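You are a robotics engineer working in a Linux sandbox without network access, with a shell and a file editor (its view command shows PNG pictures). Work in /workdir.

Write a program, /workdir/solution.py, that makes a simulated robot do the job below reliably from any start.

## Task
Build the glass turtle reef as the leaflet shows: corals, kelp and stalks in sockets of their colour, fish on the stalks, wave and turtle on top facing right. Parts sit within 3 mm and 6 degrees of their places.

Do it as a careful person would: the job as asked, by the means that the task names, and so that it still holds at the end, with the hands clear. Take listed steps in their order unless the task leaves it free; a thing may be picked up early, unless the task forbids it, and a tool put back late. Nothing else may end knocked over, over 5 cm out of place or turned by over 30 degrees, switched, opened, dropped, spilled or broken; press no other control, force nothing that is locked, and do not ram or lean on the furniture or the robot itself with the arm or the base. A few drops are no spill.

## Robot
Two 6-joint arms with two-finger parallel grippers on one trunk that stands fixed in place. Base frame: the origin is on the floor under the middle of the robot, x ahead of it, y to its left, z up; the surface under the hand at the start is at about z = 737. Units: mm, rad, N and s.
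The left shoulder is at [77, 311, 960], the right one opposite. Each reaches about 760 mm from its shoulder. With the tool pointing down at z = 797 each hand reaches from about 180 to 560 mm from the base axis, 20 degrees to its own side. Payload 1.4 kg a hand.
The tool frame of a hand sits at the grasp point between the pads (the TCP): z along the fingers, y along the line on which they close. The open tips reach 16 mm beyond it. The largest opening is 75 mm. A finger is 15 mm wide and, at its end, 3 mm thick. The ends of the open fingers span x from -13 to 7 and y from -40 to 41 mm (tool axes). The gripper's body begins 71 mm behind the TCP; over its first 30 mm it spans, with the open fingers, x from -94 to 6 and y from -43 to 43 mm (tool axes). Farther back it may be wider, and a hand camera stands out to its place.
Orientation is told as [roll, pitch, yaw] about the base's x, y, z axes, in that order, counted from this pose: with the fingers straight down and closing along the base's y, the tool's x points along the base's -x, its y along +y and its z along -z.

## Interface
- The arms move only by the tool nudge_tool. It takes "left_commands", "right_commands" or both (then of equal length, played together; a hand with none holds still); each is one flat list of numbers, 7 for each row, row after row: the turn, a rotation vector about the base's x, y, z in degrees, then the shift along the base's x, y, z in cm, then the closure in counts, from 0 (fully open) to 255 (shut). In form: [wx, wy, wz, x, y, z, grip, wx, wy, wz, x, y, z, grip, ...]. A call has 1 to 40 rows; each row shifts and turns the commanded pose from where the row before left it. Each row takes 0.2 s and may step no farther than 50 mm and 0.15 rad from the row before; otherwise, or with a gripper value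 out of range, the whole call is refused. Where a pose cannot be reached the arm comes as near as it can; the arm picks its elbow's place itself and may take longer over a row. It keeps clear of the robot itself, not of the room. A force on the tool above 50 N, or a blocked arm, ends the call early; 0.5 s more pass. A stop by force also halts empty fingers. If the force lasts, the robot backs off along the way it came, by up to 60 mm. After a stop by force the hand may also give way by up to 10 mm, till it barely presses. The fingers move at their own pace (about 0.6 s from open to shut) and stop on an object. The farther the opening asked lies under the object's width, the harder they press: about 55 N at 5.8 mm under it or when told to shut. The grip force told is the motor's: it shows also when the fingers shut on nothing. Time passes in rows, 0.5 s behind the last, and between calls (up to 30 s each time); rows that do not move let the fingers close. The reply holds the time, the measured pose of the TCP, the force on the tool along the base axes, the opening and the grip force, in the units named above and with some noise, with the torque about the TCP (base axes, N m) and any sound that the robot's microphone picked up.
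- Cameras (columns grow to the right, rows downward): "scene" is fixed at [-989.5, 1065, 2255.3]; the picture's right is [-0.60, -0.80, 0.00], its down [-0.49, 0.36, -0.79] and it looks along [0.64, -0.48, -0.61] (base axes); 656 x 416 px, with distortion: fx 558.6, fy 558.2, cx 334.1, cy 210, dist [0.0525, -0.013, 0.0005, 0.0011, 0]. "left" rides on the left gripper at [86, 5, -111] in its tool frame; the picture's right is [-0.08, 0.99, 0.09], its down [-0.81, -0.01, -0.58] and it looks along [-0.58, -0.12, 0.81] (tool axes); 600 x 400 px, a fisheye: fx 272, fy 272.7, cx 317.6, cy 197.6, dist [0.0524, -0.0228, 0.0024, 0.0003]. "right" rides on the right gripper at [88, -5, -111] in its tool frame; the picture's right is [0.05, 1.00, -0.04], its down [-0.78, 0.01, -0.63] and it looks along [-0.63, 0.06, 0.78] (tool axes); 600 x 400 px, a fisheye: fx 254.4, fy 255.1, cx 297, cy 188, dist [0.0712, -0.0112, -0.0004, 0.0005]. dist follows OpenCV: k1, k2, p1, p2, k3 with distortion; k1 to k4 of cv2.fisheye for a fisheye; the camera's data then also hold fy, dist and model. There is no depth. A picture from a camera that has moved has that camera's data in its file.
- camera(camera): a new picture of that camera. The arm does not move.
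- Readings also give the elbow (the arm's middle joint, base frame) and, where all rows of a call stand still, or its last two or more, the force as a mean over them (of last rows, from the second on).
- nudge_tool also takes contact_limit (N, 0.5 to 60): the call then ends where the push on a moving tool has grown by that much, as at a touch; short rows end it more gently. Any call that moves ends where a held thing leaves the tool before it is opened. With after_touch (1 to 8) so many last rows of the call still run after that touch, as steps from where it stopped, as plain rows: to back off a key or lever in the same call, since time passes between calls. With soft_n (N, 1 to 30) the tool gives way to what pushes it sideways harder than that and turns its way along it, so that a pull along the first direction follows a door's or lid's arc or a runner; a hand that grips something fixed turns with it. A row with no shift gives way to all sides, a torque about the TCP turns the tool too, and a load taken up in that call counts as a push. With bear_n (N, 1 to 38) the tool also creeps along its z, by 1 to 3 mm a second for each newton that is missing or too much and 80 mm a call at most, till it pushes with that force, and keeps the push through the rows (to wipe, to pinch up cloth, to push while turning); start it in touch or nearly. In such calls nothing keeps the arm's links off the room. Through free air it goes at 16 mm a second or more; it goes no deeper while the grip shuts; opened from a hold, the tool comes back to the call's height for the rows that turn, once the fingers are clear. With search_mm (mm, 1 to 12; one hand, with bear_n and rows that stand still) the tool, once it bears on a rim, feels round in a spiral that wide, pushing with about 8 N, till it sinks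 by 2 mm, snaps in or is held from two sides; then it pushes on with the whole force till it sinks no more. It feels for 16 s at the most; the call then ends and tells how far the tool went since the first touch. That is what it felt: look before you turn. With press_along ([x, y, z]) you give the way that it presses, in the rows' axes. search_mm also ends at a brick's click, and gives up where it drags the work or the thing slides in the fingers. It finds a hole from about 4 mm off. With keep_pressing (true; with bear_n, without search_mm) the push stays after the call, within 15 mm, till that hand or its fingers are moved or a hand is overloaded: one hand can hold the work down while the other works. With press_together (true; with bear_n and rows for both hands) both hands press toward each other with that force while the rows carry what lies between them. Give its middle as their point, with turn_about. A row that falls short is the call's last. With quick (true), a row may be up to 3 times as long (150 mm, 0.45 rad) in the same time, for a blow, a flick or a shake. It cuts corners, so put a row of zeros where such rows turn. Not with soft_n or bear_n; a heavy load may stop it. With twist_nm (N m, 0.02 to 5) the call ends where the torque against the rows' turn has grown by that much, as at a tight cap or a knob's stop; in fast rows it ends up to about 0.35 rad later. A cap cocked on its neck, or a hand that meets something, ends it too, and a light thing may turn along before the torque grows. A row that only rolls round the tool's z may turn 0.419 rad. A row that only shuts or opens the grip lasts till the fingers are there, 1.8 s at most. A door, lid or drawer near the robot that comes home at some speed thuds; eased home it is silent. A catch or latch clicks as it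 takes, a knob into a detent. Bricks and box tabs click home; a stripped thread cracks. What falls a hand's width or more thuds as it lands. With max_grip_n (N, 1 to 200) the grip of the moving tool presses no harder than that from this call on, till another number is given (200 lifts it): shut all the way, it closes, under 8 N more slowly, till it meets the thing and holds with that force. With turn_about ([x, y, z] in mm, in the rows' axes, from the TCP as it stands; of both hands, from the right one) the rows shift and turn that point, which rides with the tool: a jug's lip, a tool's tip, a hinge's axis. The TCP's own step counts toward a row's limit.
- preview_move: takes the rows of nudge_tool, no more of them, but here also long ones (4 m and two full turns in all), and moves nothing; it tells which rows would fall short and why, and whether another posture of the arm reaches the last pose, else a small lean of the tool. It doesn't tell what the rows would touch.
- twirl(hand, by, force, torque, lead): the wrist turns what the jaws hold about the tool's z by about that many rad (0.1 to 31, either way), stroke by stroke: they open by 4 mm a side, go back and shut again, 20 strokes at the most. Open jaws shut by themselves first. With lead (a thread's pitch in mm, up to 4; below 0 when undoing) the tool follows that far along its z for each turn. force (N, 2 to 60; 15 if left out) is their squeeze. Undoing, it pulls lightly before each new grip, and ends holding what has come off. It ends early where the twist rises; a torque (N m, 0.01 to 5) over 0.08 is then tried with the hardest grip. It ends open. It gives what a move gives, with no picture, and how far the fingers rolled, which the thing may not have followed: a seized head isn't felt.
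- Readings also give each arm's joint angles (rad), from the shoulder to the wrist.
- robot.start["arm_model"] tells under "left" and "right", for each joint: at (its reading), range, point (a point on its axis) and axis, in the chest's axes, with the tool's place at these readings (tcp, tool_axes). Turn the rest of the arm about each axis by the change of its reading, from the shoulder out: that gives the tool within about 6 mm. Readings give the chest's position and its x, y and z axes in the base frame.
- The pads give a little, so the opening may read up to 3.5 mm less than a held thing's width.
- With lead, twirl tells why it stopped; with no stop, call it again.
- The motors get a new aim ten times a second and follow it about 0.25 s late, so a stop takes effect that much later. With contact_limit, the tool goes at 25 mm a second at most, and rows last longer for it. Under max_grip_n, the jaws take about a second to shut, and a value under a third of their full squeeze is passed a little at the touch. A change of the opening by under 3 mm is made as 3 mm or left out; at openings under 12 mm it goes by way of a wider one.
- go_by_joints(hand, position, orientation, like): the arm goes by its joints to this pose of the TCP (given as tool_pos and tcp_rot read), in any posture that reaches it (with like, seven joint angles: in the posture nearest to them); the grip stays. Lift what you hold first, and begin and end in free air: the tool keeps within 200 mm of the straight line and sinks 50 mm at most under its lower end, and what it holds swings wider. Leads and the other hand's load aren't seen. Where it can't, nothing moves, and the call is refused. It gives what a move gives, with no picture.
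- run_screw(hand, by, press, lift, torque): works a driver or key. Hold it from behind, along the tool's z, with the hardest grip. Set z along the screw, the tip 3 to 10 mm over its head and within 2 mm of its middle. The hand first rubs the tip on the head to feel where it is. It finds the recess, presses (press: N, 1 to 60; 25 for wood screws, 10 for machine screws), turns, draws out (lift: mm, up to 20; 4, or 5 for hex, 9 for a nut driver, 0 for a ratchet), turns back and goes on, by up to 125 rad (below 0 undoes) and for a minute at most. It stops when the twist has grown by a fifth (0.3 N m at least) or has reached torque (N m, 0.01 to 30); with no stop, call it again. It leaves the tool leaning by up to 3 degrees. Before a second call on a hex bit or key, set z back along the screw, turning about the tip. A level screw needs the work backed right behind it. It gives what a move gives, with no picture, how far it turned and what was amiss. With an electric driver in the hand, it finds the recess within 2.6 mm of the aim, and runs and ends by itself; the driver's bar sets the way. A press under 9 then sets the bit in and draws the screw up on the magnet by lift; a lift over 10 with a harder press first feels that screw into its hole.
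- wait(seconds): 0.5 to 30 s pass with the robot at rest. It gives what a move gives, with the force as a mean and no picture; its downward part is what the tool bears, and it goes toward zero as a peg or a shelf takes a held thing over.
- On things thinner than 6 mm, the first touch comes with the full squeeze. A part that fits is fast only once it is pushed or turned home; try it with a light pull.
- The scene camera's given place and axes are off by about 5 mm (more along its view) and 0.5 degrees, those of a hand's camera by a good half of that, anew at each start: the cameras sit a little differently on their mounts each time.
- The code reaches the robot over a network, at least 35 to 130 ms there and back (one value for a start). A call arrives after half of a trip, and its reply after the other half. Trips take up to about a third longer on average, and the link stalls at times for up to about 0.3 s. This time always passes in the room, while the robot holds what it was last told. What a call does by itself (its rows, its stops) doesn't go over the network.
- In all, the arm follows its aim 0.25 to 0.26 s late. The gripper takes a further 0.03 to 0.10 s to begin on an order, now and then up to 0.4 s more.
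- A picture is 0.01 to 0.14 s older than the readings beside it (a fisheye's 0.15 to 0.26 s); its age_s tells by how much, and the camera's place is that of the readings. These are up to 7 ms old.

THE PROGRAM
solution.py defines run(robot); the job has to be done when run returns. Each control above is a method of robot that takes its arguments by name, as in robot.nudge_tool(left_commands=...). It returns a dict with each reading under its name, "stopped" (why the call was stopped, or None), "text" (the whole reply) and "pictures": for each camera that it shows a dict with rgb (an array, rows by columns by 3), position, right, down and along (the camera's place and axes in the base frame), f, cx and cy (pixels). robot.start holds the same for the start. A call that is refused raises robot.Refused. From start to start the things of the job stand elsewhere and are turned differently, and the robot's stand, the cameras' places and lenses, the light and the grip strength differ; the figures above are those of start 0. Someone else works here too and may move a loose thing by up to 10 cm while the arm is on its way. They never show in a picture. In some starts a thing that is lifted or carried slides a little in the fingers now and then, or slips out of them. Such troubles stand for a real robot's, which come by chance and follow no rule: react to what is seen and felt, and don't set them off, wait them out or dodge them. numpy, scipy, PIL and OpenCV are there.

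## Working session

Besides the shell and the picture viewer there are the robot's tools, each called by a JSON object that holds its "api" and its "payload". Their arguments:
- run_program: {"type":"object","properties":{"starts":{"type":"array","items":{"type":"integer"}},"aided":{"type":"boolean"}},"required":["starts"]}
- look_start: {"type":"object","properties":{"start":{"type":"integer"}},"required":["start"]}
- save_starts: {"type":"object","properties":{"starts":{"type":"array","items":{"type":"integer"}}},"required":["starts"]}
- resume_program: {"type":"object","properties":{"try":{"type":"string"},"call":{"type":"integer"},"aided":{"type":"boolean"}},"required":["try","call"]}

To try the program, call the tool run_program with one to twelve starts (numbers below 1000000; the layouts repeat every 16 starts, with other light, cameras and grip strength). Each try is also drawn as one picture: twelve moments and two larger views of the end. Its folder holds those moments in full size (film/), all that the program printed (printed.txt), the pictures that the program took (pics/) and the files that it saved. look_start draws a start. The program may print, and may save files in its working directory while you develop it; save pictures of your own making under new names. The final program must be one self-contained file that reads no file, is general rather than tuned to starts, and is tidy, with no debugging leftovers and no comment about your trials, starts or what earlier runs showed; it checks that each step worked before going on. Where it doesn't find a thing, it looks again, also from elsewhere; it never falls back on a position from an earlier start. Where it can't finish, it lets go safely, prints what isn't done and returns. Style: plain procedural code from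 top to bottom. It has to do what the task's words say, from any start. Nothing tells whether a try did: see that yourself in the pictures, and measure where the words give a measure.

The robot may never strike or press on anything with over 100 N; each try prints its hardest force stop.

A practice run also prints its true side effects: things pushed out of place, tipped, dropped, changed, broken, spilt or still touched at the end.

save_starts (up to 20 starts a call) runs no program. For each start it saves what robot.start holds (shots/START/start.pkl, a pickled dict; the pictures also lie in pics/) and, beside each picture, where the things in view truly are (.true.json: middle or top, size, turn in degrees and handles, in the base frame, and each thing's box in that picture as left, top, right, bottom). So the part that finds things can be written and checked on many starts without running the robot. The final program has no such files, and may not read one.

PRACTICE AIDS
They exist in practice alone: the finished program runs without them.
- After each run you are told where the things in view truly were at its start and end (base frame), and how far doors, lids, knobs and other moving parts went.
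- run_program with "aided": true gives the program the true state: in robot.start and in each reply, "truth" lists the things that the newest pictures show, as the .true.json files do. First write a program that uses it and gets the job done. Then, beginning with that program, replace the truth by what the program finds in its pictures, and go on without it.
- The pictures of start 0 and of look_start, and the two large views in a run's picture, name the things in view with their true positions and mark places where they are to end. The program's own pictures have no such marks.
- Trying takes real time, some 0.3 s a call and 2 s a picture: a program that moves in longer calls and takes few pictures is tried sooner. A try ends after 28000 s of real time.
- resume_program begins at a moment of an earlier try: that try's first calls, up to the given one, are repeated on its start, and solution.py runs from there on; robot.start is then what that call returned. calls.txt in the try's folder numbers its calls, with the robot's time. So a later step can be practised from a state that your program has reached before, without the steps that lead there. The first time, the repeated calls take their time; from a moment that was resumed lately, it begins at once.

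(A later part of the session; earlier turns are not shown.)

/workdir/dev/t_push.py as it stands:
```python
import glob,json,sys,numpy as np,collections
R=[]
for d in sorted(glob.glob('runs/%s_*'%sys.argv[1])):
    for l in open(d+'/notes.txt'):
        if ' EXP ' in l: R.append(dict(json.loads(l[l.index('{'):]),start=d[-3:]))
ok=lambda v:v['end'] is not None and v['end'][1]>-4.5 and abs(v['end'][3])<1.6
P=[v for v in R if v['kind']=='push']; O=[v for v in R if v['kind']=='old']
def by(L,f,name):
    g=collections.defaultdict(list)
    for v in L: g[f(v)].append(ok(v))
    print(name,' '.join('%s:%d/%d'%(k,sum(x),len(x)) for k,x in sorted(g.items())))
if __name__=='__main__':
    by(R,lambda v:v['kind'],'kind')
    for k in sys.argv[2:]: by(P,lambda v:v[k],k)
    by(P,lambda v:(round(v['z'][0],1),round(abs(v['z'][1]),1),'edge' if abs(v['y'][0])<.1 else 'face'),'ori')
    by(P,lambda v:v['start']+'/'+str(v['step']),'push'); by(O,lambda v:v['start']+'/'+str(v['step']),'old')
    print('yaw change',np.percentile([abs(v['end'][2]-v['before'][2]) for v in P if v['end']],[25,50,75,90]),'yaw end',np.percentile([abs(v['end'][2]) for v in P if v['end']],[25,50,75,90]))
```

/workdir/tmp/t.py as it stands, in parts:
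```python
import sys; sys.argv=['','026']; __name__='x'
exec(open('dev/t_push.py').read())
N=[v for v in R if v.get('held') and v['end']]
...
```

```bash
cd /workdir && cat dev/show.py | head -40; S=400 python3 dev/show.py 029_start181 65,-5,80 50 409 411 424 437
```

```text
# usage: show.py run kind half res call call ... (views with the outline of the nearest thing of that kind as believed after the call)
exec(open('dev/lib.py').read())
args=sys.argv[1:]; ims=[]; S=int(os.environ.get('S',250))
for a in ' '.join(args).split(' + '):
    run,kind,half,*calls=a.split(); half=float(half); R=restore('runs/'+run,True); V=R['views']
    for c in calls:
        i=min(range(len(V)),key=lambda i:abs(V[i]['call']-int(c.rstrip('n')))); v=ready(V[i])
        if "," not in kind and not any(t["kind"]==kind and t["pose"] is not None for t in v["things"]): continue
        if ',' in kind: p=np.array(eval(kind),float); ts=[t for t in v['things'] if t['pose'] is not None and np.linalg.norm(middle_of(t)-p)<half]
        else:
            ts=[min([t for t in v['things'] if t['kind']==kind and t['pose'] is not None],key=lambda t:(not t['hand'])*1e3+min(np.linalg.norm(middle_of(t)-x[:3,3]) for x in (v['tool'],v['other']['tool'])))]; p=middle_of(ts[0])
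        ims.append(label(overlay(v,[] if c[-1]=='n' else ts,p,half,S/2/half)[:S,:S],'%d%s %s'%(v['call'],v['hand'][0],(v['camera'][:3,3]-p).round().astype(int))))
mont(ims,min(len(ims),1300//S),'tmp/m.png')
```

View /workdir/tmp/m.png

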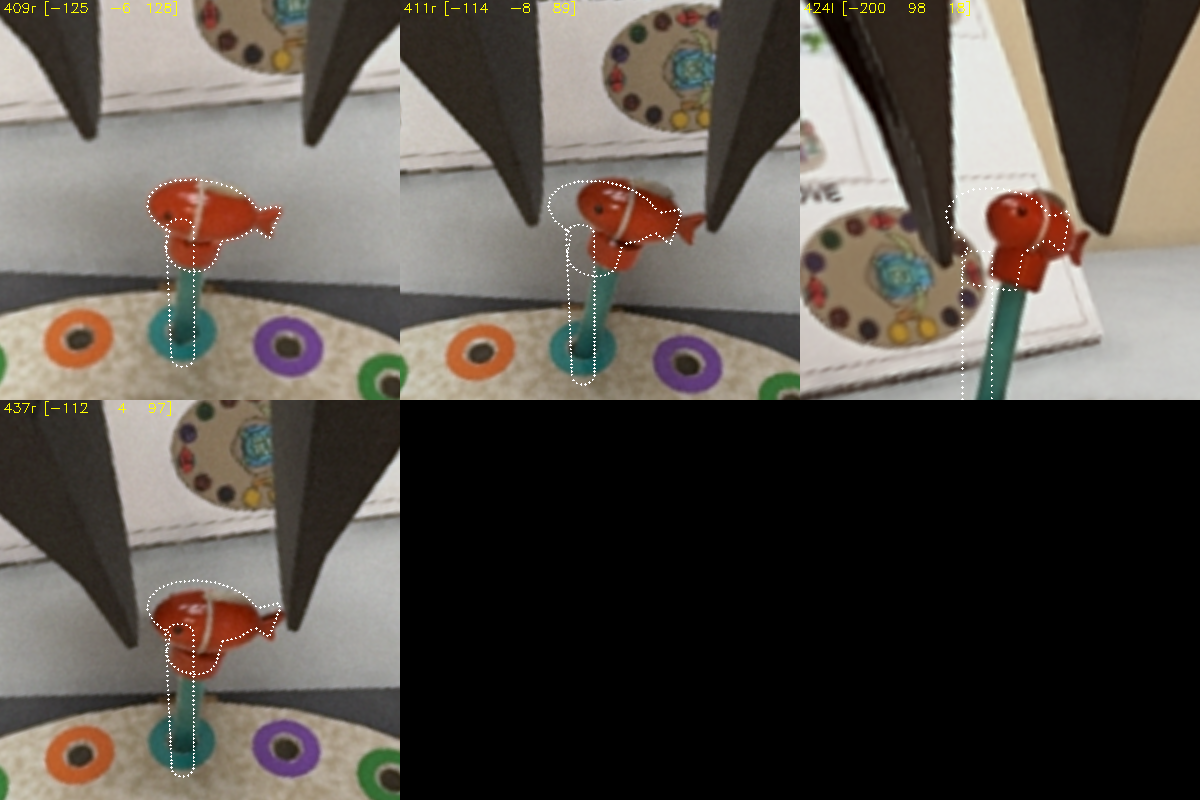

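```bash
cd /workdir && sed -n 80,181p src/i_grip.py; cat src/h_survey.py
```

```text
        for failed in (tool for who, tool in JOB["failures"] if who == hand):
            costs[h] += 2 * np.exp(-(((tools - failed) / (0.5, 0.5, 0.5, 20)) ** 2).sum((2, 3)))
    return costs.min(2), np.take_along_axis(poses, costs.argmin(2)[..., None, None, None], 2)[:, :, 0]


def sunk(thing, entry):
    return shifted(entry, -EZ * DEPTHS[thing["kind"]] * size())


def stands_for(thing):
    """The free holes and stands of the kit that take this part."""
    if thing["kind"] in PEGS:
        entries = [(np.r_[hole, RACK_TOP], 0) for hole in RACK_HOLES]
    elif thing["kind"] == "fish":
        entries = [(stand + EZ * DEPTHS["fish"], yaw) for stand in FISH_STANDS for yaw in range(0, 360, 45)]
    else:
        entries = [(WAVE_STAND if thing["kind"] == "wave" else TURTLE_STAND, yaw) for yaw in (-90, 90)]
    heights = obstacles(thing)[-1]
    return [pose(turn(EZ * np.radians(yaw)), place * size()) for place, yaw in entries
            if height_at(heights, place * size()) < place[2] * size() + 1]


def patches_for(thing):
    """Poses in which a held thing, tilted as it is, touches a free patch of the mat."""
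    heights, places = obstacles(thing)[-1], []
    for x, y, yaw in JOB["random"].uniform((MAT[0], MAT[2], -np.pi), (MAT[1], MAT[3], np.pi), (500, 3)):
        place = pose(turn(EZ * yaw) @ thing["pose"][:3, :3], (x, y, 0))
        corners = np.vstack(hulls_of(thing, place))
        if (abs(height_at(heights, corners)) < 1).all():
            places.append(shifted(place, -EZ * corners[:, 2].min()))
    return places


def air_poses(thing):
    """Poses in the air between the arms, in which a part may go from hand to hand."""
    random = np.random.default_rng(0)
    middles = apply(board_from_base(), random.uniform((270, -90, 0), (420, 90, 0), (90, 3)))
    middles[:, 2] = AIR_LEVEL + random.uniform(5, 110, 90)
    axes = Rotation.random(90, random).as_matrix()
    return pose(axes, middles - axes @ middle_of(thing, np.eye(4)))


def pair_costs(grips, widths):
    """What speaks against two hands taking each two of the grips at once; inf if they would touch."""
    reaches = (apply(hold, hand_skin(width + SPREAD)) @ BALL.T for hold, width in zip(grips, widths))
    spans = np.array([(reach.min(0), reach.max(0)) for reach in reaches])
    gaps = np.array([(spans[:, 0] - high).max(1) for high in spans[:, 1]])
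    crossed = (abs(grips[:, :3, 1] @ grips[:, :3, 1].T) < 0.3) & (np.maximum.outer(widths, widths) > 30)
    gaps = np.maximum(gaps, gaps.T) + 10 * crossed
    return np.where(gaps > 4, 8 / np.maximum(gaps, 4), np.inf)


def next_move(thing, entry):
    """The first move of the cheapest way to get a thing into its place, by way of stands or the other hand if need be.

    Gives its cost, the hand that takes the thing next and the tool's pose for that, or the place to bring it to.
    If there is no way, the move is the easiest one that picks the thing up.
    """
    grips, widths, own = grips_of(thing)
    maps = obstacles(thing)
    if thing["hand"]:
        reached, tools = np.full((2, len(grips)), np.inf), None
        reached[HANDS.index(thing["hand"]), -1] = 0
    else:
        reached, tools = rate(thing, thing["pose"], grips, widths, maps, loose=True)
    reached = reached + own
    last, last_tools = rate(thing, sunk(thing, entry), grips, widths, maps)
    first = np.empty((2, len(grips)), object)
    for h, g in np.argwhere(np.isfinite(reached)):
        first[h, g] = (dict(place=last_tools[h, g] @ thing["seat"], final=True) if thing["hand"] else
                       dict(hand=HANDS[h], grip=inverse(thing["pose"]) @ tools[h, g], width=widths[g]))
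    if (reached + last).min() > reached.min() + last.min() + DETOUR + 1:
        stops = [sunk(thing, stand) for stand in stands_for(thing)]
        stops += [] if thing["kind"] in PEGS else list(air_poses(thing))
        pairs = None if thing["kind"] in PEGS else pair_costs(grips, widths)
        rated = [rate(thing, stop, grips, widths, maps) for stop in stops]
        for _ in range(3):
            before, moves = reached.copy(), first.copy()
            for stop, (costs, poses) in zip(stops, rated):
                aloft = middle_of(thing, stop)[2] > AIR_LEVEL
                arrivals = before + costs
                for h, g in np.argwhere(np.isfinite(arrivals) & (aloft | (arrivals == arrivals.min()))):
                    onward = arrivals[h, g] + DETOUR + costs + own
                    if aloft:
                        onward[h], onward[1 - h] = np.inf, onward[1 - h] + pairs[g]
                    for k, j in np.argwhere(onward < reached):
                        reached[k, j], first[k, j] = onward[k, j], moves[h, g]
                        if moves[h, g].get("final"):
                            first[k, j] = dict(place=poses[h, g] @ thing["seat"])
                            if aloft:
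                                first[k, j].update(hand=HANDS[k], grip=grips[j], width=widths[j])
    total = reached + last
    return total.min(), first.flat[(total if np.isfinite(total.min()) else reached).argmin()]


def cost_from(thing, place, entry):
    """The cost of getting a thing into the entry if it rested in this place."""
    now = dict(thing)
    thing.update(pose=place, hand=None)
    cost = next_move(thing, entry)[0]
    thing.update(now)
    return cost


# ---------------------------------------------------------------- the first look round


def find_board():
    """Raises both hands and looks from there until each has seen the board."""
    refit()
    for hand, side in zip(HANDS, (1, -1)):
        ARM[hand]["grip"] = counts(20)
        for _ in range(6):
            if joints_now(hand)[1] < -0.45:
                any(play(hand, [shifted(ARM[hand]["command"], (18, 0, rise))], 0) for rise in (30, 14, 5, 0))
        lookout = np.array([-0.3 * side, 0.15, 1.55, 1.1, 0, 0.1 * side])
        play(hand, arm_chain(hand, joint_path(hand, [joints_now(hand), lookout]))[-1], 3)
    views = {}
    for change in ((0, 0, 0, 0, 0, 0), (0.2, 0.1, -0.2, 0, 0, 0.3), (-0.15, -0.1, 0, 0.2, 0, -0.3)):
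        for hand, side in zip(HANDS, (1, -1)):
            if hand not in views or not views[hand]["located"]:
                goal = joints_now(hand) + np.array(change) * (side, 1, 1, 1, side, side)
                if any(change):
                    play(hand, arm_chain(hand, joint_path(hand, [joints_now(hand), goal]))[-1], 3)
                views[hand] = look(hand)
    return [view for view in views.values() if view["located"]]


def look_round(views):
    """Each hand looks at its rack and at the front of the mat from several sides."""
    for hand, side in zip(HANDS, (1, -1)):
        park(other_hand(hand))
        own = []
        for spot, gap in (((0, 200 * side, 20), 60), ((-40, 200 * side, 20), 25), ((0, 0, 20), 45),
                          ((-170, 80 + 40 * side, 20), 15), ((-170, 20 + 60 * side, 20), 35)):
            ARM[hand]["grip"] = counts(gap)
            own += look_at(hand, spot, 270, own[-1:])
        if own:
            seat_camera(hand, own)
        views += [view for view in own if view["located"]]
    for view in views:
        view["camera"] = pose(view["camera"][:3, :3], view["camera"][:3, 3] * size() / view["size"])
    return views


def find_on_stand(thing, views):
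    """The pose of a fish or the turtle if it sits on one of its stands or, once it was lost, on the reef; or None."""
    stands = dict(fish=FISH_STANDS + EZ * DEPTHS["fish"], turtle=[TURTLE_STAND]).get(thing["kind"], [])
    seats, doubt = [(stand, [-90]) for stand in stands], np.diag([0.01, 0.01, 0.3, 1, 1, 0.3]) ** 2
    if seats and thing["spot"] is not None:
        seats += [(entry[:3, 3], range(0, 360, 30)) for kind, entry in leaflet() if kind == thing["kind"]]
    for entry, yaws in seats:
        foot = (entry - EZ * DEPTHS[thing["kind"]]) * size()
        if all(np.linalg.norm(other["pose"][:3, 3] - foot) > 15 for other in known_things()):
            fits = (fit_thing(thing, pose(turn(EZ * np.radians(yaw)), foot), views, doubt) for yaw in yaws)
            place, _, share = max(fits, key=lambda fit: fit[2])
            note("home", thing["kind"], "%.2f" % share, place[:3, 3])  # DEV
            if share > 0.5:
                return place
    return None


def find_things(views):
    """Looks for each missing part where the kit keeps it, and else all over the table."""
    find_pegs(views)
    for thing in JOB["things"][::-1]:
        if thing["pose"] is None:
            thing["pose"] = find_on_stand(thing, views)
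        if thing["pose"] is None:
            thing.update(pose=search_thing(thing, views)[0], vague=True)


def inspect(thing):
    """Looks at a thing closely from three sides."""
    spot, views = middle_of(thing), []
    for hand in 3 * (nearer_hand(spot), other_hand(nearer_hand(spot))):
        if len(views) < 3:
            views += look_at(hand, spot, 170 if thing["kind"] in ("wave", "turtle") else 130, views, thing)
    thing["vague"] = False
    share = confirm(thing, views) if views else 0
    if 0 < share < 0.75 and not in_hole(thing):
        known = thing["pose"]
        place, its_share = search_thing(thing, views)
        thing["pose"] = place if its_share > share + 0.08 else known
    if share:
        thing["pose"] = at_rest(thing, thing["pose"])


def find_lost():
    """Looks again for every thing whose place is not known: where it was last seen, then all round."""
    for attempt in range(4):
        lost = [thing for thing in JOB["things"] if thing["pose"] is None]
        if not lost:
            break
        views = []
        for hand in HANDS:
            if ARM[hand]["held"]:
                park(hand)
        if attempt == 0 and lost[0]["spot"] is not None:
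            spot = np.r_[lost[0]["spot"][:2], 20]
            for hand in 2 * (nearer_hand(spot), other_hand(nearer_hand(spot))):
                views += look_at(hand, spot, 230, views, slope=1.1)
        find_things(views or look_round([]))
    return all(thing["pose"] is not None for thing in JOB["things"])
```

```bash
cd /workdir && cat src/g_plan.py; grep -n -A22 "^PLATFORM" src/d_see.py; cat dev/ed.py
```

```text
# ---------------------------------------------------------------- keeping clear
# Everything that is in the way goes into a map of heights over the board, one cell a millimetre.

MAP_CORNER = np.array([-680, -640])
MAP_CELLS = (1020, 1280)
MARGINS = (1, 2, 4, 7, 12)
ARM_GAP = 25
BACK_OFF = 45.0


def stamp(heights, hull):
    """Raises the map to the top of a convex body."""
    low = np.clip(np.floor(hull[:, :2].min(0)).astype(int) - MAP_CORNER, 0, MAP_CELLS)
    high = np.clip(np.ceil(hull[:, :2].max(0)).astype(int) - MAP_CORNER + 1, 0, MAP_CELLS)
    faces = ConvexHull(np.r_[hull, hull - 100 * EZ], qhull_options="QJ").equations
    faces = faces[faces[:, 2] > -1e-3].astype(np.float32)
    cells = np.moveaxis(np.mgrid[low[0]:high[0], low[1]:high[1]], 0, -1).astype(np.float32) + np.float32(MAP_CORNER)
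    top = ((0.3 - cells @ faces[:, :2].T - faces[:, 3]) / np.maximum(faces[:, 2], 1e-5)).min(-1)
    window = heights[low[0]:high[0], low[1]:high[1]]
    np.maximum(window, top, out=window)


@lru_cache(4)
def heights_for(board):
    heights = np.empty(MAP_CELLS, np.float32)
    ahead = np.arange(MAP_CELLS[0])[:, None] + MAP_CORNER[0] - LEAFLET_FOOT * board[4]
    heights[:] = TABLE_TOP + np.clip(ahead * np.tan(np.radians(60)), 0, LEAFLET_HEIGHT)
    for hull in FIXTURES:
        stamp(heights, hull * board[4])
    for hull in [PLATFORM, MAST] + [drum((60, 50)) + foot for foot in ARM_FOOT.values()]:
        stamp(heights, apply(board_from_base(None, np.array(board)), hull))
    return heights


def fixed_heights():
    """The table, the leaflet, the board and the robot's own platform and mast."""
    grain = np.array([3, 20, 3, 0.01, 0.004])
    return heights_for(tuple(np.round(JOB["fit"][:5] / grain) * grain))


def height_at(heights, points):
    cells = (points[..., :2] - (MAP_CORNER - 0.5).astype(np.float32)).astype(np.int32)
    return heights[cells[..., 0].clip(0, MAP_CELLS[0] - 1), cells[..., 1].clip(0, MAP_CELLS[1] - 1)]


def obstacles(but=None):
    """Height maps of all that stands about, widened by each of the margins."""
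    heights = fixed_heights().copy()
    for thing in known_things(but):
        if not thing["hand"]:
            for hull in hulls_of(thing):
                stamp(heights, hull)
    for thing in JOB["things"]:
        if thing["pose"] is None:
            heights = np.maximum(heights, 125 if thing["kind"] == "wave" else 65)
    return [cv2.dilate(heights, (np.hypot(*np.mgrid[-m:m + 1, -m:m + 1]) < m + 0.5).astype(np.uint8)) for m in MARGINS]


def skin(hull, pitch):
    """Points all over a convex body, about a pitch apart."""
    shares = np.mgrid[0:41, 0:41].reshape(2, -1).T / 40
    shares = np.c_[shares, 1 - shares.sum(1)][shares.sum(1) <= 1]
    points = np.vstack([shares @ hull[face] for face in ConvexHull(hull).simplices])
    points = points[np.argsort(-np.linalg.norm(points - hull.mean(0), axis=1))]
    return np.r_[hull, points[np.unique((points // pitch).astype(int) @ (1, 1000, 1000000), return_index=True)[1]]]


FINGER_SKIN = np.r_[skin(np.array(FINGER_HULLS[0], float), 3.5), skin(np.array(FINGER_HULLS[1], float), 8)]
BODY_SKIN = np.vstack([skin(hull, 10) for hull in (box_corners((-97, -46, -101), (10, 46, -62)), WRIST_HULLS[2])]
                      + [skin(hull, 20) for hull in WRIST_HULLS[:2]])
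CAMERA_SWEEP = skin(box_corners((70, -20, -175), (102, 20, -130)), 12)
LINK_SKINS = {1: skin(block(40, 45, 100, 300), 40), 2: skin(box_corners((-95, -40, 0), (-25, 40, 280)), 35),
              3: skin(box_corners((-110, -36, 0), (30, 36, 110)), 25)}


def hand_skin(gap, load=None):
    """Points all over the hand, and over the load that it holds, in the tool's axes."""
    finger = FINGER_SKIN + EY * gap / 2
    return np.vstack([finger, finger * (1, -1, 1), BODY_SKIN] + ([] if load is None else [load]))


def load_skin(hand):
    thing = ARM[hand]["held"]
    return thing and np.vstack([skin(hull, 6) for hull in hulls_of(thing, thing["seat"])])


def arm_skin(hand, q, points):
    """Points on the board that cover an arm at these joint readings, with these points of its tool."""
    links = [(board_from_base(hand) @ link).astype(np.float32) for link in arm_chain(hand, q + joint_errors(hand, q))]
    return np.concatenate([apply(links[k], cloud) for k, cloud in {6: points, **LINK_SKINS}.items()], -2)


def clearance(maps, points, above):
    """For each cloud of points, how many of the margins it keeps while it stays this far above everything."""
    level = np.zeros(len(points), int)
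    for k, heights in enumerate(maps):
        still = level == k
        level[still] += (points[still, :, 2] - above > height_at(heights, points[still])).all(1)
    return level


def joints_now(hand):
    return arm_joints(hand, ARM[hand]["command"])[0]


def arm_tree(hand):
    return cKDTree(arm_skin(hand, joints_now(hand), hand_skin(opening(hand), load_skin(hand))[::3]))


def apart(tree, points):
    """How far each cloud of points stays from the other arm."""
    return np.minimum(tree.query(points[:, ::7], distance_upper_bound=60)[0].min(1), 60)


def near_head(points):
    x, y, z = apply(inverse(board_from_base()), points[points[..., 2] > 550]).T
    return ((x < 130) & (abs(y) < 160) & (z > 1370)).any()


def joint_path(hand, stops):
    """Joint readings from stop to stop, close enough together for a row each."""
    path = []
    for a, b in zip(stops, stops[1:]):
        tools = arm_chain(hand, np.linspace(a, b, 9))[-1]
        steps = inverse(tools[:-1]) @ tools[1:]
        rows = max(np.linalg.norm(steps[:, :3, 3], axis=1).max() / 24,
                   np.linalg.norm(turn_vector(steps[:, :3, :3]), axis=1).max() / 0.11)
        path += list(np.linspace(a, b, int(8 * rows) + 2)[1:])


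def route(hand, goal, maps):
    """Poses on a way by the joints that keeps above the things and off the robot itself, or None."""
    ends, tree, random = np.array([joints_now(hand), goal]), arm_tree(other_hand(hand)), JOB["random"]
    points, tools = hand_skin(opening(hand), load_skin(hand)), arm_chain(hand, ends)[-1]
    backed = arm_joints(hand, shifted(tools, -BACK_OFF * tools[:, :3, 2]))[0]
    levels, gaps = clearance(maps, arm_skin(hand, ends, points), 3), apart(tree, arm_skin(hand, ends, points))
    best, least, refusals = None, np.inf, 0
    for k in range(90):
        vias = (backed if k > 3 and k % 2 == 0 else ends) - np.array([0, 0.12, 0.04, 0, 0, 0]) * (k % 4 if k < 12 else 3)
        if k > 4:
            vias += random.normal(size=(2, 6)) * (0.25, 0.25, 0.25, 0.4, 0.3, 0.3) * min(k / 15, 1)
        stops = np.r_[ends[:1], np.clip(vias, JOINT_LOW + 0.02, JOINT_HIGH - 0.02), ends[1:]] if k else ends
        path = joint_path(hand, stops)
        poses, rows = arm_chain(hand, path)[-1], np.arange(len(path))
        cloud = arm_skin(hand, np.r_[path, (path + np.r_[ends[:1], path[:-1]]) / 2], points)
        level = clearance(maps, cloud, 12)
        cost = 0.1 * len(path) + ((len(maps) - level) ** 2).sum() / 10
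        keep_off = np.minimum(np.minimum(gaps[0] + 5 * rows, gaps[1] + 5 * rows[::-1]) - 3, ARM_GAP)
        if (cost < least and (clearance(maps, cloud[level < 3], 2) >= min(3, *levels)).all()
                and not near_head(cloud) and abs(arm_joints(hand, poses)[0] - path).max() < 0.01
                and (apart(tree, cloud[:len(path)]) > keep_off).all()):
            if in_reach(hand, poses):
                best, least = poses, cost
            else:
                refusals += 1
        if refusals > 4 or best is not None and (k >= 30 or least <= 0.1 * len(best) + 6 * (k >= 3)):
            break
    note("route", hand, k, "%.1f" % least, None if best is None else len(best), levels, gaps)  # DEV
    return best


def travel(hand, goal, rest=3, may_park=True):
    """Takes an arm to these joint readings; the other arm makes way if it has to. True if it got there."""
    there = arm_skin(hand, np.linspace(joints_now(hand), goal, 6)[1:], hand_skin(60, load_skin(hand)))
    if may_park and apart(arm_tree(other_hand(hand)), there).min() < 45:
        park(other_hand(hand))
    path = route(hand, goal, obstacles())
    if path is None and may_park and park(other_hand(hand)):
        path = route(hand, goal, obstacles())
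    if path is None or not play(hand, path, rest):
        return False
    lag = difference(path[-1], read_pose(hand))
    if np.linalg.norm(lag[3:]) < 10 and np.linalg.norm(lag[:3]) < 0.045:
        return True
    ARM[hand]["command"] = read_pose(hand)
    return play(hand, line(read_pose(hand), path[-1], 10), rest)


def park(hand, may_ask=True):
    """Takes an arm to its own side, after the other arm if that lies across its way."""
    goal = np.array([0.7 if hand == "left" else -0.7, -0.2, 1.7, 1.1, 0, 0])
    return travel(hand, goal, 0, False) or may_ask and park(other_hand(hand), False) and park(hand, False)


def viewpoints(hand, spot, distance, earlier, thing, slope):
    """Joint readings from which the hand's camera sees a spot well, from another side than the earlier views."""
    random, count, seat = JOB["random"], 40000, camera_seat(hand)
    toward = apply(inverse(board_from_base(hand)), spot) - ARM_FOOT[hand]
    q = random.uniform((-0.9, 0, 1.5, -0.1, -1.4, -1.95), (0.9, 0, 1.5, 2.2, 1.4, 1.95), (count, 6))
    q[:, 0] += np.arctan2(toward[1], toward[0])
    tools, sight = true_pose(hand, q), open_sight(hand, ARM[hand]["lens"])
    border = cv2.distanceTransform(np.pad(sight, 1), cv2.DIST_L2, 3)[1:-1, 1:-1]
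    aims = random.choice(ARM[hand]["rays"][border > (90 if thing and thing["kind"] == "wave" else 55)], count)
    sights = (tools[:, :3, :3] @ seat[:3, :3] @ aims[..., None])[..., 0]
    ranges = distance * (1 + 1.8 * random.random(count) ** 2)
    tools[:, :3, 3] = spot - sights * ranges[:, None] - tools[:, :3, :3] @ seat[:3, 3]
    q, room = motor_joints(hand, tools)
    maps, tree, points = obstacles(), arm_tree(other_hand(hand)), hand_skin(opening(hand))
    rough = apply(tools.astype(np.float32), points[::50])
    some = np.flatnonzero((room > 0.04) & (clearance(maps[-1:], rough, 15) > 0))
    some = some[apart(tree, rough[some]) > ARM_GAP + 8]
    pixels = project(ARM[hand]["lens"], apply(inverse(tools[some] @ seat), EDGES[::16, :3] * size()))
    cost = (3 * np.log(ranges[some]) + 1.5 * (np.arcsin(-sights[some, 2]) - slope) ** 2 + 0.7 * aims[some, 0] ** 2
            - 5 * np.minimum(sample(sight.astype(np.float32), pixels).mean(1), 0.3)
            + 0.06 * abs(q[some] - joints_now(hand)).sum(1)
            + 2 * np.maximum(sights[some, 1] * np.sign(ARM_FOOT[hand][1]), 0) ** 2)
    for view in earlier:
        cost += 2 * (sights[some] @ unit(spot - view["camera"][:3, 3])) ** 4
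    if thing and thing["kind"] == "fish" and thing["pose"] is not None:
        cost += (sights[some] @ thing["pose"][:3, 0]) ** 2
    screens = obstacles(thing)[1] if thing else fixed_heights()
    for few in np.array_split(some[np.argsort(cost)], len(some) // 60 + 1):
        lines = spot - sights[few, None] * np.linspace(12, ranges[few], 50).T[..., None]
        few = few[(clearance([screens], lines, 1) > 0) & (tree.query(lines[:, 3:], distance_upper_bound=9)[0].min(1) > 9)]
        cloud = arm_skin(hand, q[few].reshape(-1, 6), points)
        yield from q[few[(clearance(maps[-1:], cloud, 15) > 0) & (apart(tree, cloud) > ARM_GAP + 8)][:1]]


def look_at(hand, spot, distance, earlier=(), thing=None, slope=0.9):
    """A list with a picture of a spot by this hand, or an empty one if it can't get a view of it."""
    if ARM[hand]["held"]:
        return []
    barred = []
    for goal in islice(viewpoints(hand, np.asarray(spot, float), distance, earlier, thing, slope), 40):
        if len(barred) < 8 and all(abs(goal - other)[:5].max() > 0.4 for other in barred):
            if travel(hand, goal, may_park=False):
                return [look(hand)]
            barred.append(goal)
    return []


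def nearer_hand(spot):
    return HANDS[int(apply(inverse(board_from_base()), spot)[1] < 0)]


def rack_poses(kind):
    return pose(None, (RACK_ENTRIES - EZ * DEPTHS[kind]) * size())
13:PLATFORM = box_corners((-300, -445, 0), (153, 445, 858))
14-MAST = box_corners((-120, -65, 0), (35, 65, 1600))
15-
16-
17-def tone(rgb):
18-    return np.log(np.asarray(rgb, np.float32) + 12) @ OPPONENT
19-
20-
21-def paint(mask, lens, hulls, value=1):
22-    """Fills in convex bodies that are given in the camera's axes."""
23-    for hull in hulls:
24-        if (hull[:, 2] > 0.1 * np.linalg.norm(hull, axis=1)).all():
25-            cv2.fillConvexPoly(mask, cv2.convexHull((project(lens, hull) * 8).round().astype(np.int32)), value, shift=3)
26-    return mask
27-
28-
29-def hand_hulls(gap):
30-    fingers = [(np.array(hull) + EY * gap / 2) * (1, side, 1) for hull in FINGER_HULLS for side in (-1, 1)]
31-    return fingers + [box_corners((-95, y, -90), (9, y + 24, -47)) for y in (-48, -24, 0, 24)]
32-
33-
34-def open_sight(hand, lens):
35-    """The pixels of a hand's camera that its own gripper and the lens's rim leave free."""
def sub(f,a,b,n=1):
    f=f if '/' in f else __import__('glob').glob(f'/workdir/src/{f}*.py')[0]
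    s=open(f).read(); assert a in s,(f,a); open(f,'w').write(s.replace(a,b) if n==0 else s.replace(a,b,n))
def redef(name,text):
    """replaces a top-level function, wherever it is"""
    import glob,re
    for f in glob.glob('/workdir/src/*.py'):
        s=open(f).read(); m=re.search(r'^def %s\(.*?(?=\n\n\n|\n?\Z)'%name,s,re.S|re.M)
        if m:
            open(f,'w').write(s[:m.start()]+text.strip('\n')+s[m.end():] if text else s[:m.start()-3]+s[m.end():]); return
    assert 0,name
```

```bash
cd /workdir && cat > dev/fn <<'E'
#!/usr/bin/env python3
import sys,re,glob
S='\n\n\n'.join(open(f).read() for f in sorted(glob.glob('/workdir/src/*.py')))
for n in sys.argv[1:]:
    m=re.search(r'^def %s\(.*?(?=\n\n\n|\n?\Z)'%n,S,re.S|re.M); print(m.group(0) if m else '?? '+n); print()
E
chmod +x dev/fn; dev/fn past_platform look free_sight on_stalk fit_on_stalk confirm search_thing at_rest lose in_hole; cat src/b_kit.py | head -30; cat dev/t_srch.py
```

```text
def past_platform(view):
    """The pixels that look past the robot's own platform."""
    camera = inverse(board_from_base()) @ view["camera"]
    normal = np.cross(PLATFORM[-1] - camera[:3, 3], EY) @ camera[:3, :3]
    return (ARM[view["hand"]]["rays"] @ unit(normal) > 0.03) | (camera[2, 3] < PLATFORM[-1, 2])

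def look(hand, touching=False):
    """Takes a picture and works out from the board in it where the camera, and so the tool, truly is."""
    view = dict(JOB["robot"].camera(camera=hand)["pictures"][hand], hand=hand, gap=opening(hand), size=size())
    view["image"] = view["rgb"].astype(np.float32)
    view["sight"] = open_sight(hand, view)
    q = arm_joints(hand, camera_pose(view) @ inverse(ARM[hand]["seat"]))[0] + ARM[hand]["slack"]
    foretold = true_pose(hand, q)
    guess = foretold @ camera_seat(hand)
    sighting = dict(hand=hand, q=q, camera=guess, size=size())
    slopes, loose = sighting_slopes(sighting), wobble(hand, q)
    doubt = slopes @ JOB["doubt"] @ slopes.T + loose * (9 if touching else 2)
    view.update(camera=guess, other=dict(tool=tool_now(other_hand(hand)), gap=opening(other_hand(hand))))
    view["sight"] *= past_platform(view)
    free = free_sight(view)
    unsure = np.trace(doubt[:3, :3]) > 0.02 ** 2 or np.trace(doubt[3:, 3:]) > 6 ** 2
    for searching in (True,) if unsure else (False, True):
        wide = doubt if unsure or not searching else 16 * doubt
        first = search_camera(view, guess, wide, free) if searching else guess
        camera, firmness, fitting, expected = fit_camera(view, first, guess, wide, free,
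                                                         (12, 8, 5, 3, 2) if searching else (6, 3, 2))
        view["located"] = fitting > max(0.35 * expected, 100 if unsure else 25)
        if view["located"] or expected < 60:
            break
    view["camera"] = camera if view["located"] else nudged(foretold, local_error(hand, foretold)) @ camera_seat(hand)
    view["tool"] = view["camera"] @ inverse(camera_seat(hand))
    note("look", hand, "%d/%d" % (fitting, expected), "S" * searching, difference(view["tool"], foretold) * [57, 57, 57, 1, 1, 1], "" if view["located"] else "NOT LOCATED")  # DEV
    if view["located"]:
        if not touching:
            noise = np.linalg.inv(firmness + 0.01 * np.linalg.inv(doubt))
            JOB["sightings"].append(dict(sighting, camera=camera, weight=np.linalg.inv(loose + noise)))
            refit()
        ARM[hand]["last"] = (view["tool"], difference(camera @ inverse(camera_seat(hand)), true_pose(hand, q)))
    follow_load(hand)
    balance(view)
    keep_view(view)  # DEV
    return view

def free_sight(view, thing=None, place=None):
    """The pixels in which neither a hand nor another part hides a thing at this place, or the board."""
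    back, other = inverse(view["camera"]), view["other"]
    hulls = [apply(back @ other["tool"], hull) for hull in hand_hulls(other["gap"]) + WRIST_HULLS]
    behind = np.linalg.norm(middle_of(thing, back @ place)) if thing else np.inf
    for near in known_things(thing):
        if np.linalg.norm(apply(back, middle_of(near))) < behind or thing and colour_of(near) == colour_of(thing):
            hulls += hulls_of(near, back @ near["pose"])
    if thing:
        hulls += [apply(back, (drum((11, BASE_TOP)) + np.r_[socket, 0]) * size())
                  for socket, colour in zip(SOCKETS, RINGS) if colour == colour_of(thing)]
    hidden = cv2.dilate(paint(np.zeros_like(view["sight"]), view, hulls), np.ones((3, 3)))
    return (view["sight"] * (1 - hidden)).astype(np.float32)

def on_stalk(thing):
    return (thing["kind"] == "fish" and not thing["hand"] and thing["pose"][2, 2] > 0.9
            and abs(thing["pose"][2, 3] / size() - STALK_TOP + DEPTHS["fish"]) < 3)

def fit_on_stalk(fish, views):
    """Fits a fish that sits loosely on a loose stalk. It rests either level or tipped toward its tail."""
    socket = min(SOCKETS * size(), key=lambda socket: np.linalg.norm(socket - fish["pose"][:2, 3]))
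    axes, fits = turn(EZ * np.arctan2(fish["pose"][1, 0], fish["pose"][0, 0])), []
    foot, top = (pose(axes, np.r_[socket, z * size()]) for z in (STALK_PIVOT, STALK_TOP))
    guesses = [top @ pose(turn(-EY * tip), -8 * tip * EX) @ pose(None, -EZ * DEPTHS["fish"] * size()) for tip in (0, 0.135)]
    for guess in guesses if len(views) > 1 else [fish["pose"]]:
        doubt = doubt_about(guess, foot, [0.015, 0.025, 0, 0.4, 0.4, 0.6]) + doubt_about(guess, top, [0.02, 0.03, 0.15, 0, 0, 0])
        fits.append(fit_thing(fish, guess, views, doubt))
    return fits[-int(np.mean([fit[0][2, 0] for fit in fits]) > 0.082)]

def confirm(thing, views):
    """Checks that a thing is still where it is believed to be, and corrects its pose.

    Gives the share of it that fits, or 0 if it is not there; it is then lost, unless a hand holds it.
    """
    before, loose = thing["pose"], [0.03, 0.03, 0.1, 1.5, 1.5, 1]
    if in_hole(thing):
        loose = [0.012, 0.012, 0.02, 0.3, 0.3, 0.5] if thing["kind"] == "wave" else [0.03, 0.03, 0.1, 0.3, 0.3, 1]
    for last in (False, True):
        if thing["kind"] in PEGS and in_hole(thing) and thing["kind"] != "stalk":
            place, share = before, 0.5 + presence(thing, views, before[None])[0] / 2
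        elif on_stalk(thing):
            place, _, share = fit_on_stalk(thing, views)
        else:
            place, _, share = fit_thing(thing, before, views, np.diag(loose) ** 2)
        note("CONFIRM", thing["kind"], len(views), "share %.2f" % share, difference(place, before) * [57, 57, 57, 1, 1, 1])  # DEV
        if share > LEAST_SHARE[thing["kind"]]:
            thing["pose"] = place
            if thing["hand"]:
                thing["seat"] = inverse(tool_now(thing["hand"])) @ place
            return share
        if not last:
            views = views + look_at(other_hand(views[0]["hand"]), middle_of(thing), 150, views, thing, 0.6)
    if not thing["hand"]:
        lose(thing)
    return 0

def search_thing(thing, views):
    """Looks for a thing anywhere on the table, lying any way. Gives its pose, or None, and the share that fits."""
    thing["pose"], random = None, JOB["random"]
    core, colour = (CORES[thing["kind"]] * size()).astype(np.float32), colour_of(thing)
    centre = pose(None, core.mean(0))
    core = core - core.mean(0)
    radius = np.linalg.norm(core, axis=1).max()
    rings = [(drum((12.5, BASE_TOP)) + np.r_[place, 0]) * size() for place in SOCKETS]
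    frees = [paint(free_sight(view), view, [apply(inverse(view["camera"]), ring) for ring in rings], 0) for view in views]
    maps = [evidence(view, colour, free, 0.6 + core.std() / 15) for view, free in zip(views, frees)]
    ground, pitch = fixed_heights(), 3.0 + radius // 45
    spots = np.moveaxis(np.mgrid[-320:125:pitch, -380:380:pitch, 3:1.7 * radius + 12:1.5 * pitch], 0, -1)
    floor = height_at(ground, spots)
    spots[..., 2] += floor
    votes = np.maximum(support(views, maps, spots) - 1, 0) * (floor < 50)
    for _ in range(3):
        mass = ndimage.gaussian_filter(votes, 0.5 * core.std() / pitch, mode="constant")
        close = np.linalg.norm(spots - spots.reshape(-1, 3)[mass.argmax()], axis=-1) < 1.7 * radius
        if (votes[close] > 0).sum() < 5:
            break
        blob = random.choice(spots[close], 80, p=np.float64(votes[close]) / np.float64(votes[close]).sum())
        votes[close] = 0
        faces = Rotation.create_group("O").as_matrix()
        resting = pose(np.vstack([turn(EZ * yaw) @ faces for yaw in np.arange(6) * np.pi / 12]), blob.mean(0))
        corners = apply(resting, np.vstack(hulls_of(thing, inverse(centre))))
        resting[:, 2, 3] -= (corners[..., 2] - height_at(np.where(ground < 50, ground, TABLE_TOP), corners)).min(1)
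        poses = np.r_[resting, lay_on(core, blob, Rotation.random(150, random).as_matrix())]
        for keep, stride in ((len(poses), 0.1), (80, 0.06), (40, 0.03)):
            poses, scores = poses[:keep], np.full(keep, -np.inf)
            for k in range(int(170 / np.sqrt(keep))):
                steps = random.normal(size=(keep, 6)) * np.r_[0.4, 0.4, 1, np.array([2, 2, 0.7]) * core.std()]
                tried = nudged(poses, (k > 0) * stride * steps)
                points = apply(tried.astype(np.float32), core)
                score = np.where(points[..., 2] > height_at(ground, points), support(views, maps, points), -2).mean(1)
                poses[score > scores], scores = tried[score > scores], np.maximum(score, scores)
            poses, scores = poses[np.argsort(-scores)], -np.sort(-scores)
        fits = []
        while len(poses) and len(fits) < 5 and scores[0] > -1:
            place = poses[0] @ inverse(centre)
            place, _, share = fit_thing(thing, place, views, doubt_about(place, poses[0], [0.12] * 3 + [2.5] * 3))
            points = apply(place @ centre, core)
            fits.append((place, share * (points[:, 2] + DEPTHS[thing["kind"]] > height_at(ground, points)).mean()))
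            unlike = (poses[:, :3, :3] * poses[0, :3, :3]).sum((1, 2)) < 2.8
            note("   guess %.1f %.2f" % (scores[0], fits[-1][1]), fits[-1][0][:3, 2])  # DEV
            poses, scores = poses[unlike], scores[unlike]
        place, share = max(fits, key=lambda fit: fit[1], default=(None, 0))
        note("search", thing["kind"], blob.mean(0), "share %.2f" % share, *([] if place is None else [place[:3, 3], "up", place[:3, 2], "x", place[:3, 0]]))  # DEV
        if share > LEAST_SHARE[thing["kind"]]:
            return at_rest(thing, place), share
    return None, 0

def at_rest(thing, place):
    """The pose that a thing seen in this pose must have: home in its hole, or a peg with its foot down and its y level."""
    foot, up = place[:3, 3], place[:3, 2]
    if thing["kind"] == "stalk" and up[2] < 0:
        foot, up = foot + up * STALK_LENGTH * size(), -up
    holes = dict(dict.fromkeys(PEGS, np.r_[RACK_ENTRIES, SOCKET_ENTRIES]), wave=(MOUND_SLOT, WAVE_STAND))
    for hole in holes.get(thing["kind"], ()):
        home = (hole - EZ * DEPTHS[thing["kind"]]) * size()
        if up[2] > 0.9 and np.linalg.norm(foot + 22 * (up - EZ) - home) < 4.5:
            return pose(None if thing["kind"] in PEGS else turn(EZ * np.copysign(np.pi / 2, place[1, 0])), home)
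    if thing["kind"] not in PEGS:
        return place
    level = unit(np.cross(EZ, up + 1e-6 * EX))
    return pose(np.c_[np.cross(level, up), level, up] if up[2] < 0.95 else turn(level * np.arccos(min(up[2], 1))), foot)

def lose(thing):
    if thing["pose"] is not None:
        thing.update(spot=middle_of(thing), pose=None, hand=None, goal=None)

def in_hole(thing):
    foot = thing["pose"][:3, 3]
    return thing["pose"][2, 2] > 0.95 and foot[2] < height_at(fixed_heights(), foot) - 6



# ---------------------------------------------------------------- the kit
# Board frame: origin on the mat under the middle between the racks, x away from the robot, y to its left.
# These are the kit's proportions; its size and place are measured at each start.

COLOURS = dict(mat=(81, 80, 80), table=(168, 165, 162), wood=(188, 142, 96), sand=(226, 214, 188),
               label=(212, 203, 178), hole=(60, 45, 30), gold=(150, 102, 36), teal=(72, 178, 170),
               orange=(222, 130, 76), green=(78, 147, 66), purple=(145, 87, 172), pink=(222, 118, 164),
               yellow=(230, 205, 82))
SOCKETS = np.array([
    (67.30, 0.83), (63.37, 32.97), (51.00, 63.77), (28.33, 87.49), (-3.67, 93.43),
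    (-31.61, 76.34), (-48.42, 48.64), (-56.41, 16.35), (-56.29, -17.18), (-48.15, -49.25),
    (-31.16, -76.80), (-3.15, -93.54), (28.86, -87.22), (51.25, -63.17), (63.54, -32.33)])
RINGS = "teal orange green purple teal orange pink yellow yellow pink purple teal orange green purple".split()
RACK_HOLES = np.array([(x, y) for x in (-66.0, 0.0, 66.0) for y in (-265, -215, -165, 165, 215, 265)])
RACK_TOP, BASE_TOP, TABLE_TOP = 17.1, 19.6, -9.5
RACK_ENTRIES, SOCKET_ENTRIES = np.insert(RACK_HOLES, 2, RACK_TOP, 1), np.insert(SOCKETS, 2, BASE_TOP, 1)
MAT = (-197.8, 103.9, -292.4, 292.6)
RACKS = [(-80.9, 81.6, 150.0, 280.4), (-80.9, 81.6, -280.4, -150.0)]
MOUND_SLOT = np.array([5.0, 0.0, 40.2])
WAVE_STAND = np.array([-146.05, 80.25, 18.9])
TURTLE_STAND = np.array([-146.0, -70.6, 18.9])
FISH_STANDS = np.array([(-136.3, y, 7.4) for y in (250.3, 179.2, -189.8)])
LEAFLET_FOOT, LEAFLET_HEIGHT = 108.0, 240.0
BASE_RADII = np.array([77.3, 109.5])
CLEATS = [(-79.3, 0.0, 180.0), (-57.5, 81.5, 145.0), (5.0, 115.5, 90.0), (67.5, 81.5, 35.0),
          (-57.5, -81.5, -145.0), (5.0, -115.5, -90.0), (67.5, -81.5, -35.0)]
CLEAT_SIZE = (5.5, 11.3, 7.5)

# search_thing on recorded view triples / surveys: t_srch.py run n
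exec(open('dev/lib.py').read())
if os.environ.get('P'): exec(os.environ['P'])
run=sys.argv[1]; R=restore('runs/'+run,True); V=R['views']
w=[t for t in JOB['things'] if t['kind']=='wave'][0]
JOB['things']=[t for t in JOB['things'] if t['goal'] is None or t is w]
sets=[V[:12]]+[V[12+3*k:15+3*k] for k in range(int(sys.argv[2]))]
for S in sets:
    S=[ready(v) for v in S if v['located']]
    if not S: continue
    p,s=search_thing(w,S)
    print(run,S[-1]['call'],'%.2f'%s,*([] if p is None else [p[:3,3].round(),p[:3,2],p[:3,0]]),flush=True)
    if len(S)==3:
        for v in S: [v.pop(k) for k in ('rgb','image','show')]
```

```bash
cd /workdir && python3 - <<'E'
import sys,re
sys.argv=['','029']; __name__='x'
exec(open('dev/t_push.py').read())
out=[]
for d in sorted(glob.glob('runs/029_*')):
    L=open(d+'/notes.txt').read().split('\n')
    last=0
    for i,l in enumerate(L):
        if 'PLAN' in l: last=i
        if ' EXP ' in l and '"push"' in l:
            v=json.loads(l[l.index('{'):]); lag=[];F=[]
            seen=False
            for m in L[last:i]:
                if 'CONFIRM' in m: seen=True
                g=re.search(r'move (\w+) (\d+) at \[.*?\] lag \[(.*?)\] \S+ F \[(.*?)\]',m)
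                if g and seen and g[1]==v['hand']:
                    lag.append(np.linalg.norm(np.array(g[3].split(),float))); F.append(np.linalg.norm(eval(g[4])))
            out.append((max(lag),max(F),d[-3:],v['call'],ok(v),v['w0'][0]-v['off'][0],lag[0],F[0]))
out.sort(reverse=True)
for o in out[:14]: print(['%.1f'%x if isinstance(x,float) else x for x in o])
print(np.percentile([o[0] for o in out],[50,90]),np.percentile([o[1] for o in out],[50,90,97]))
E
```

```text
['39.8', '33.9', '181', 424, False, '-3.3', '6.0', '7.3']
['17.6', '9.2', '174', 947, True, '1.4', '5.8', '4.7']
['13.9', '5.2', '175', 912, False, '-0.1', '9.5', '3.9']
['13.9', '9.0', '175', 441, True, '0.3', '6.3', '4.9']
['9.1', '3.5', '172', 1443, True, '-0.2', '5.8', '0.6']
['8.7', '3.6', '172', 1338, True, '0.4', '6.9', '0.8']
['8.5', '3.9', '172', 1309, True, '-0.6', '7.6', '1.8']
['8.4', '4.1', '186', 1270, True, '0.3', '3.5', '2.4']
['8.3', '3.5', '175', 948, True, '0.1', '6.5', '1.3']
['8.3', '4.6', '186', 1166, True, '0.1', '2.4', '0.8']
['8.2', '3.0', '175', 775, True, '-0.1', '6.0', '2.0']
['8.1', '4.4', '186', 987, True, '-0.4', '2.2', '3.4']
['8.0', '3.8', '186', 1323, True, '-0.3', '2.3', '3.4']
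['8.0', '3.3', '175', 1074, True, '-0.0', '5.3', '1.1']
[4.55167889 7.76235042] [3.41319423 4.54477692 5.21617578]
```

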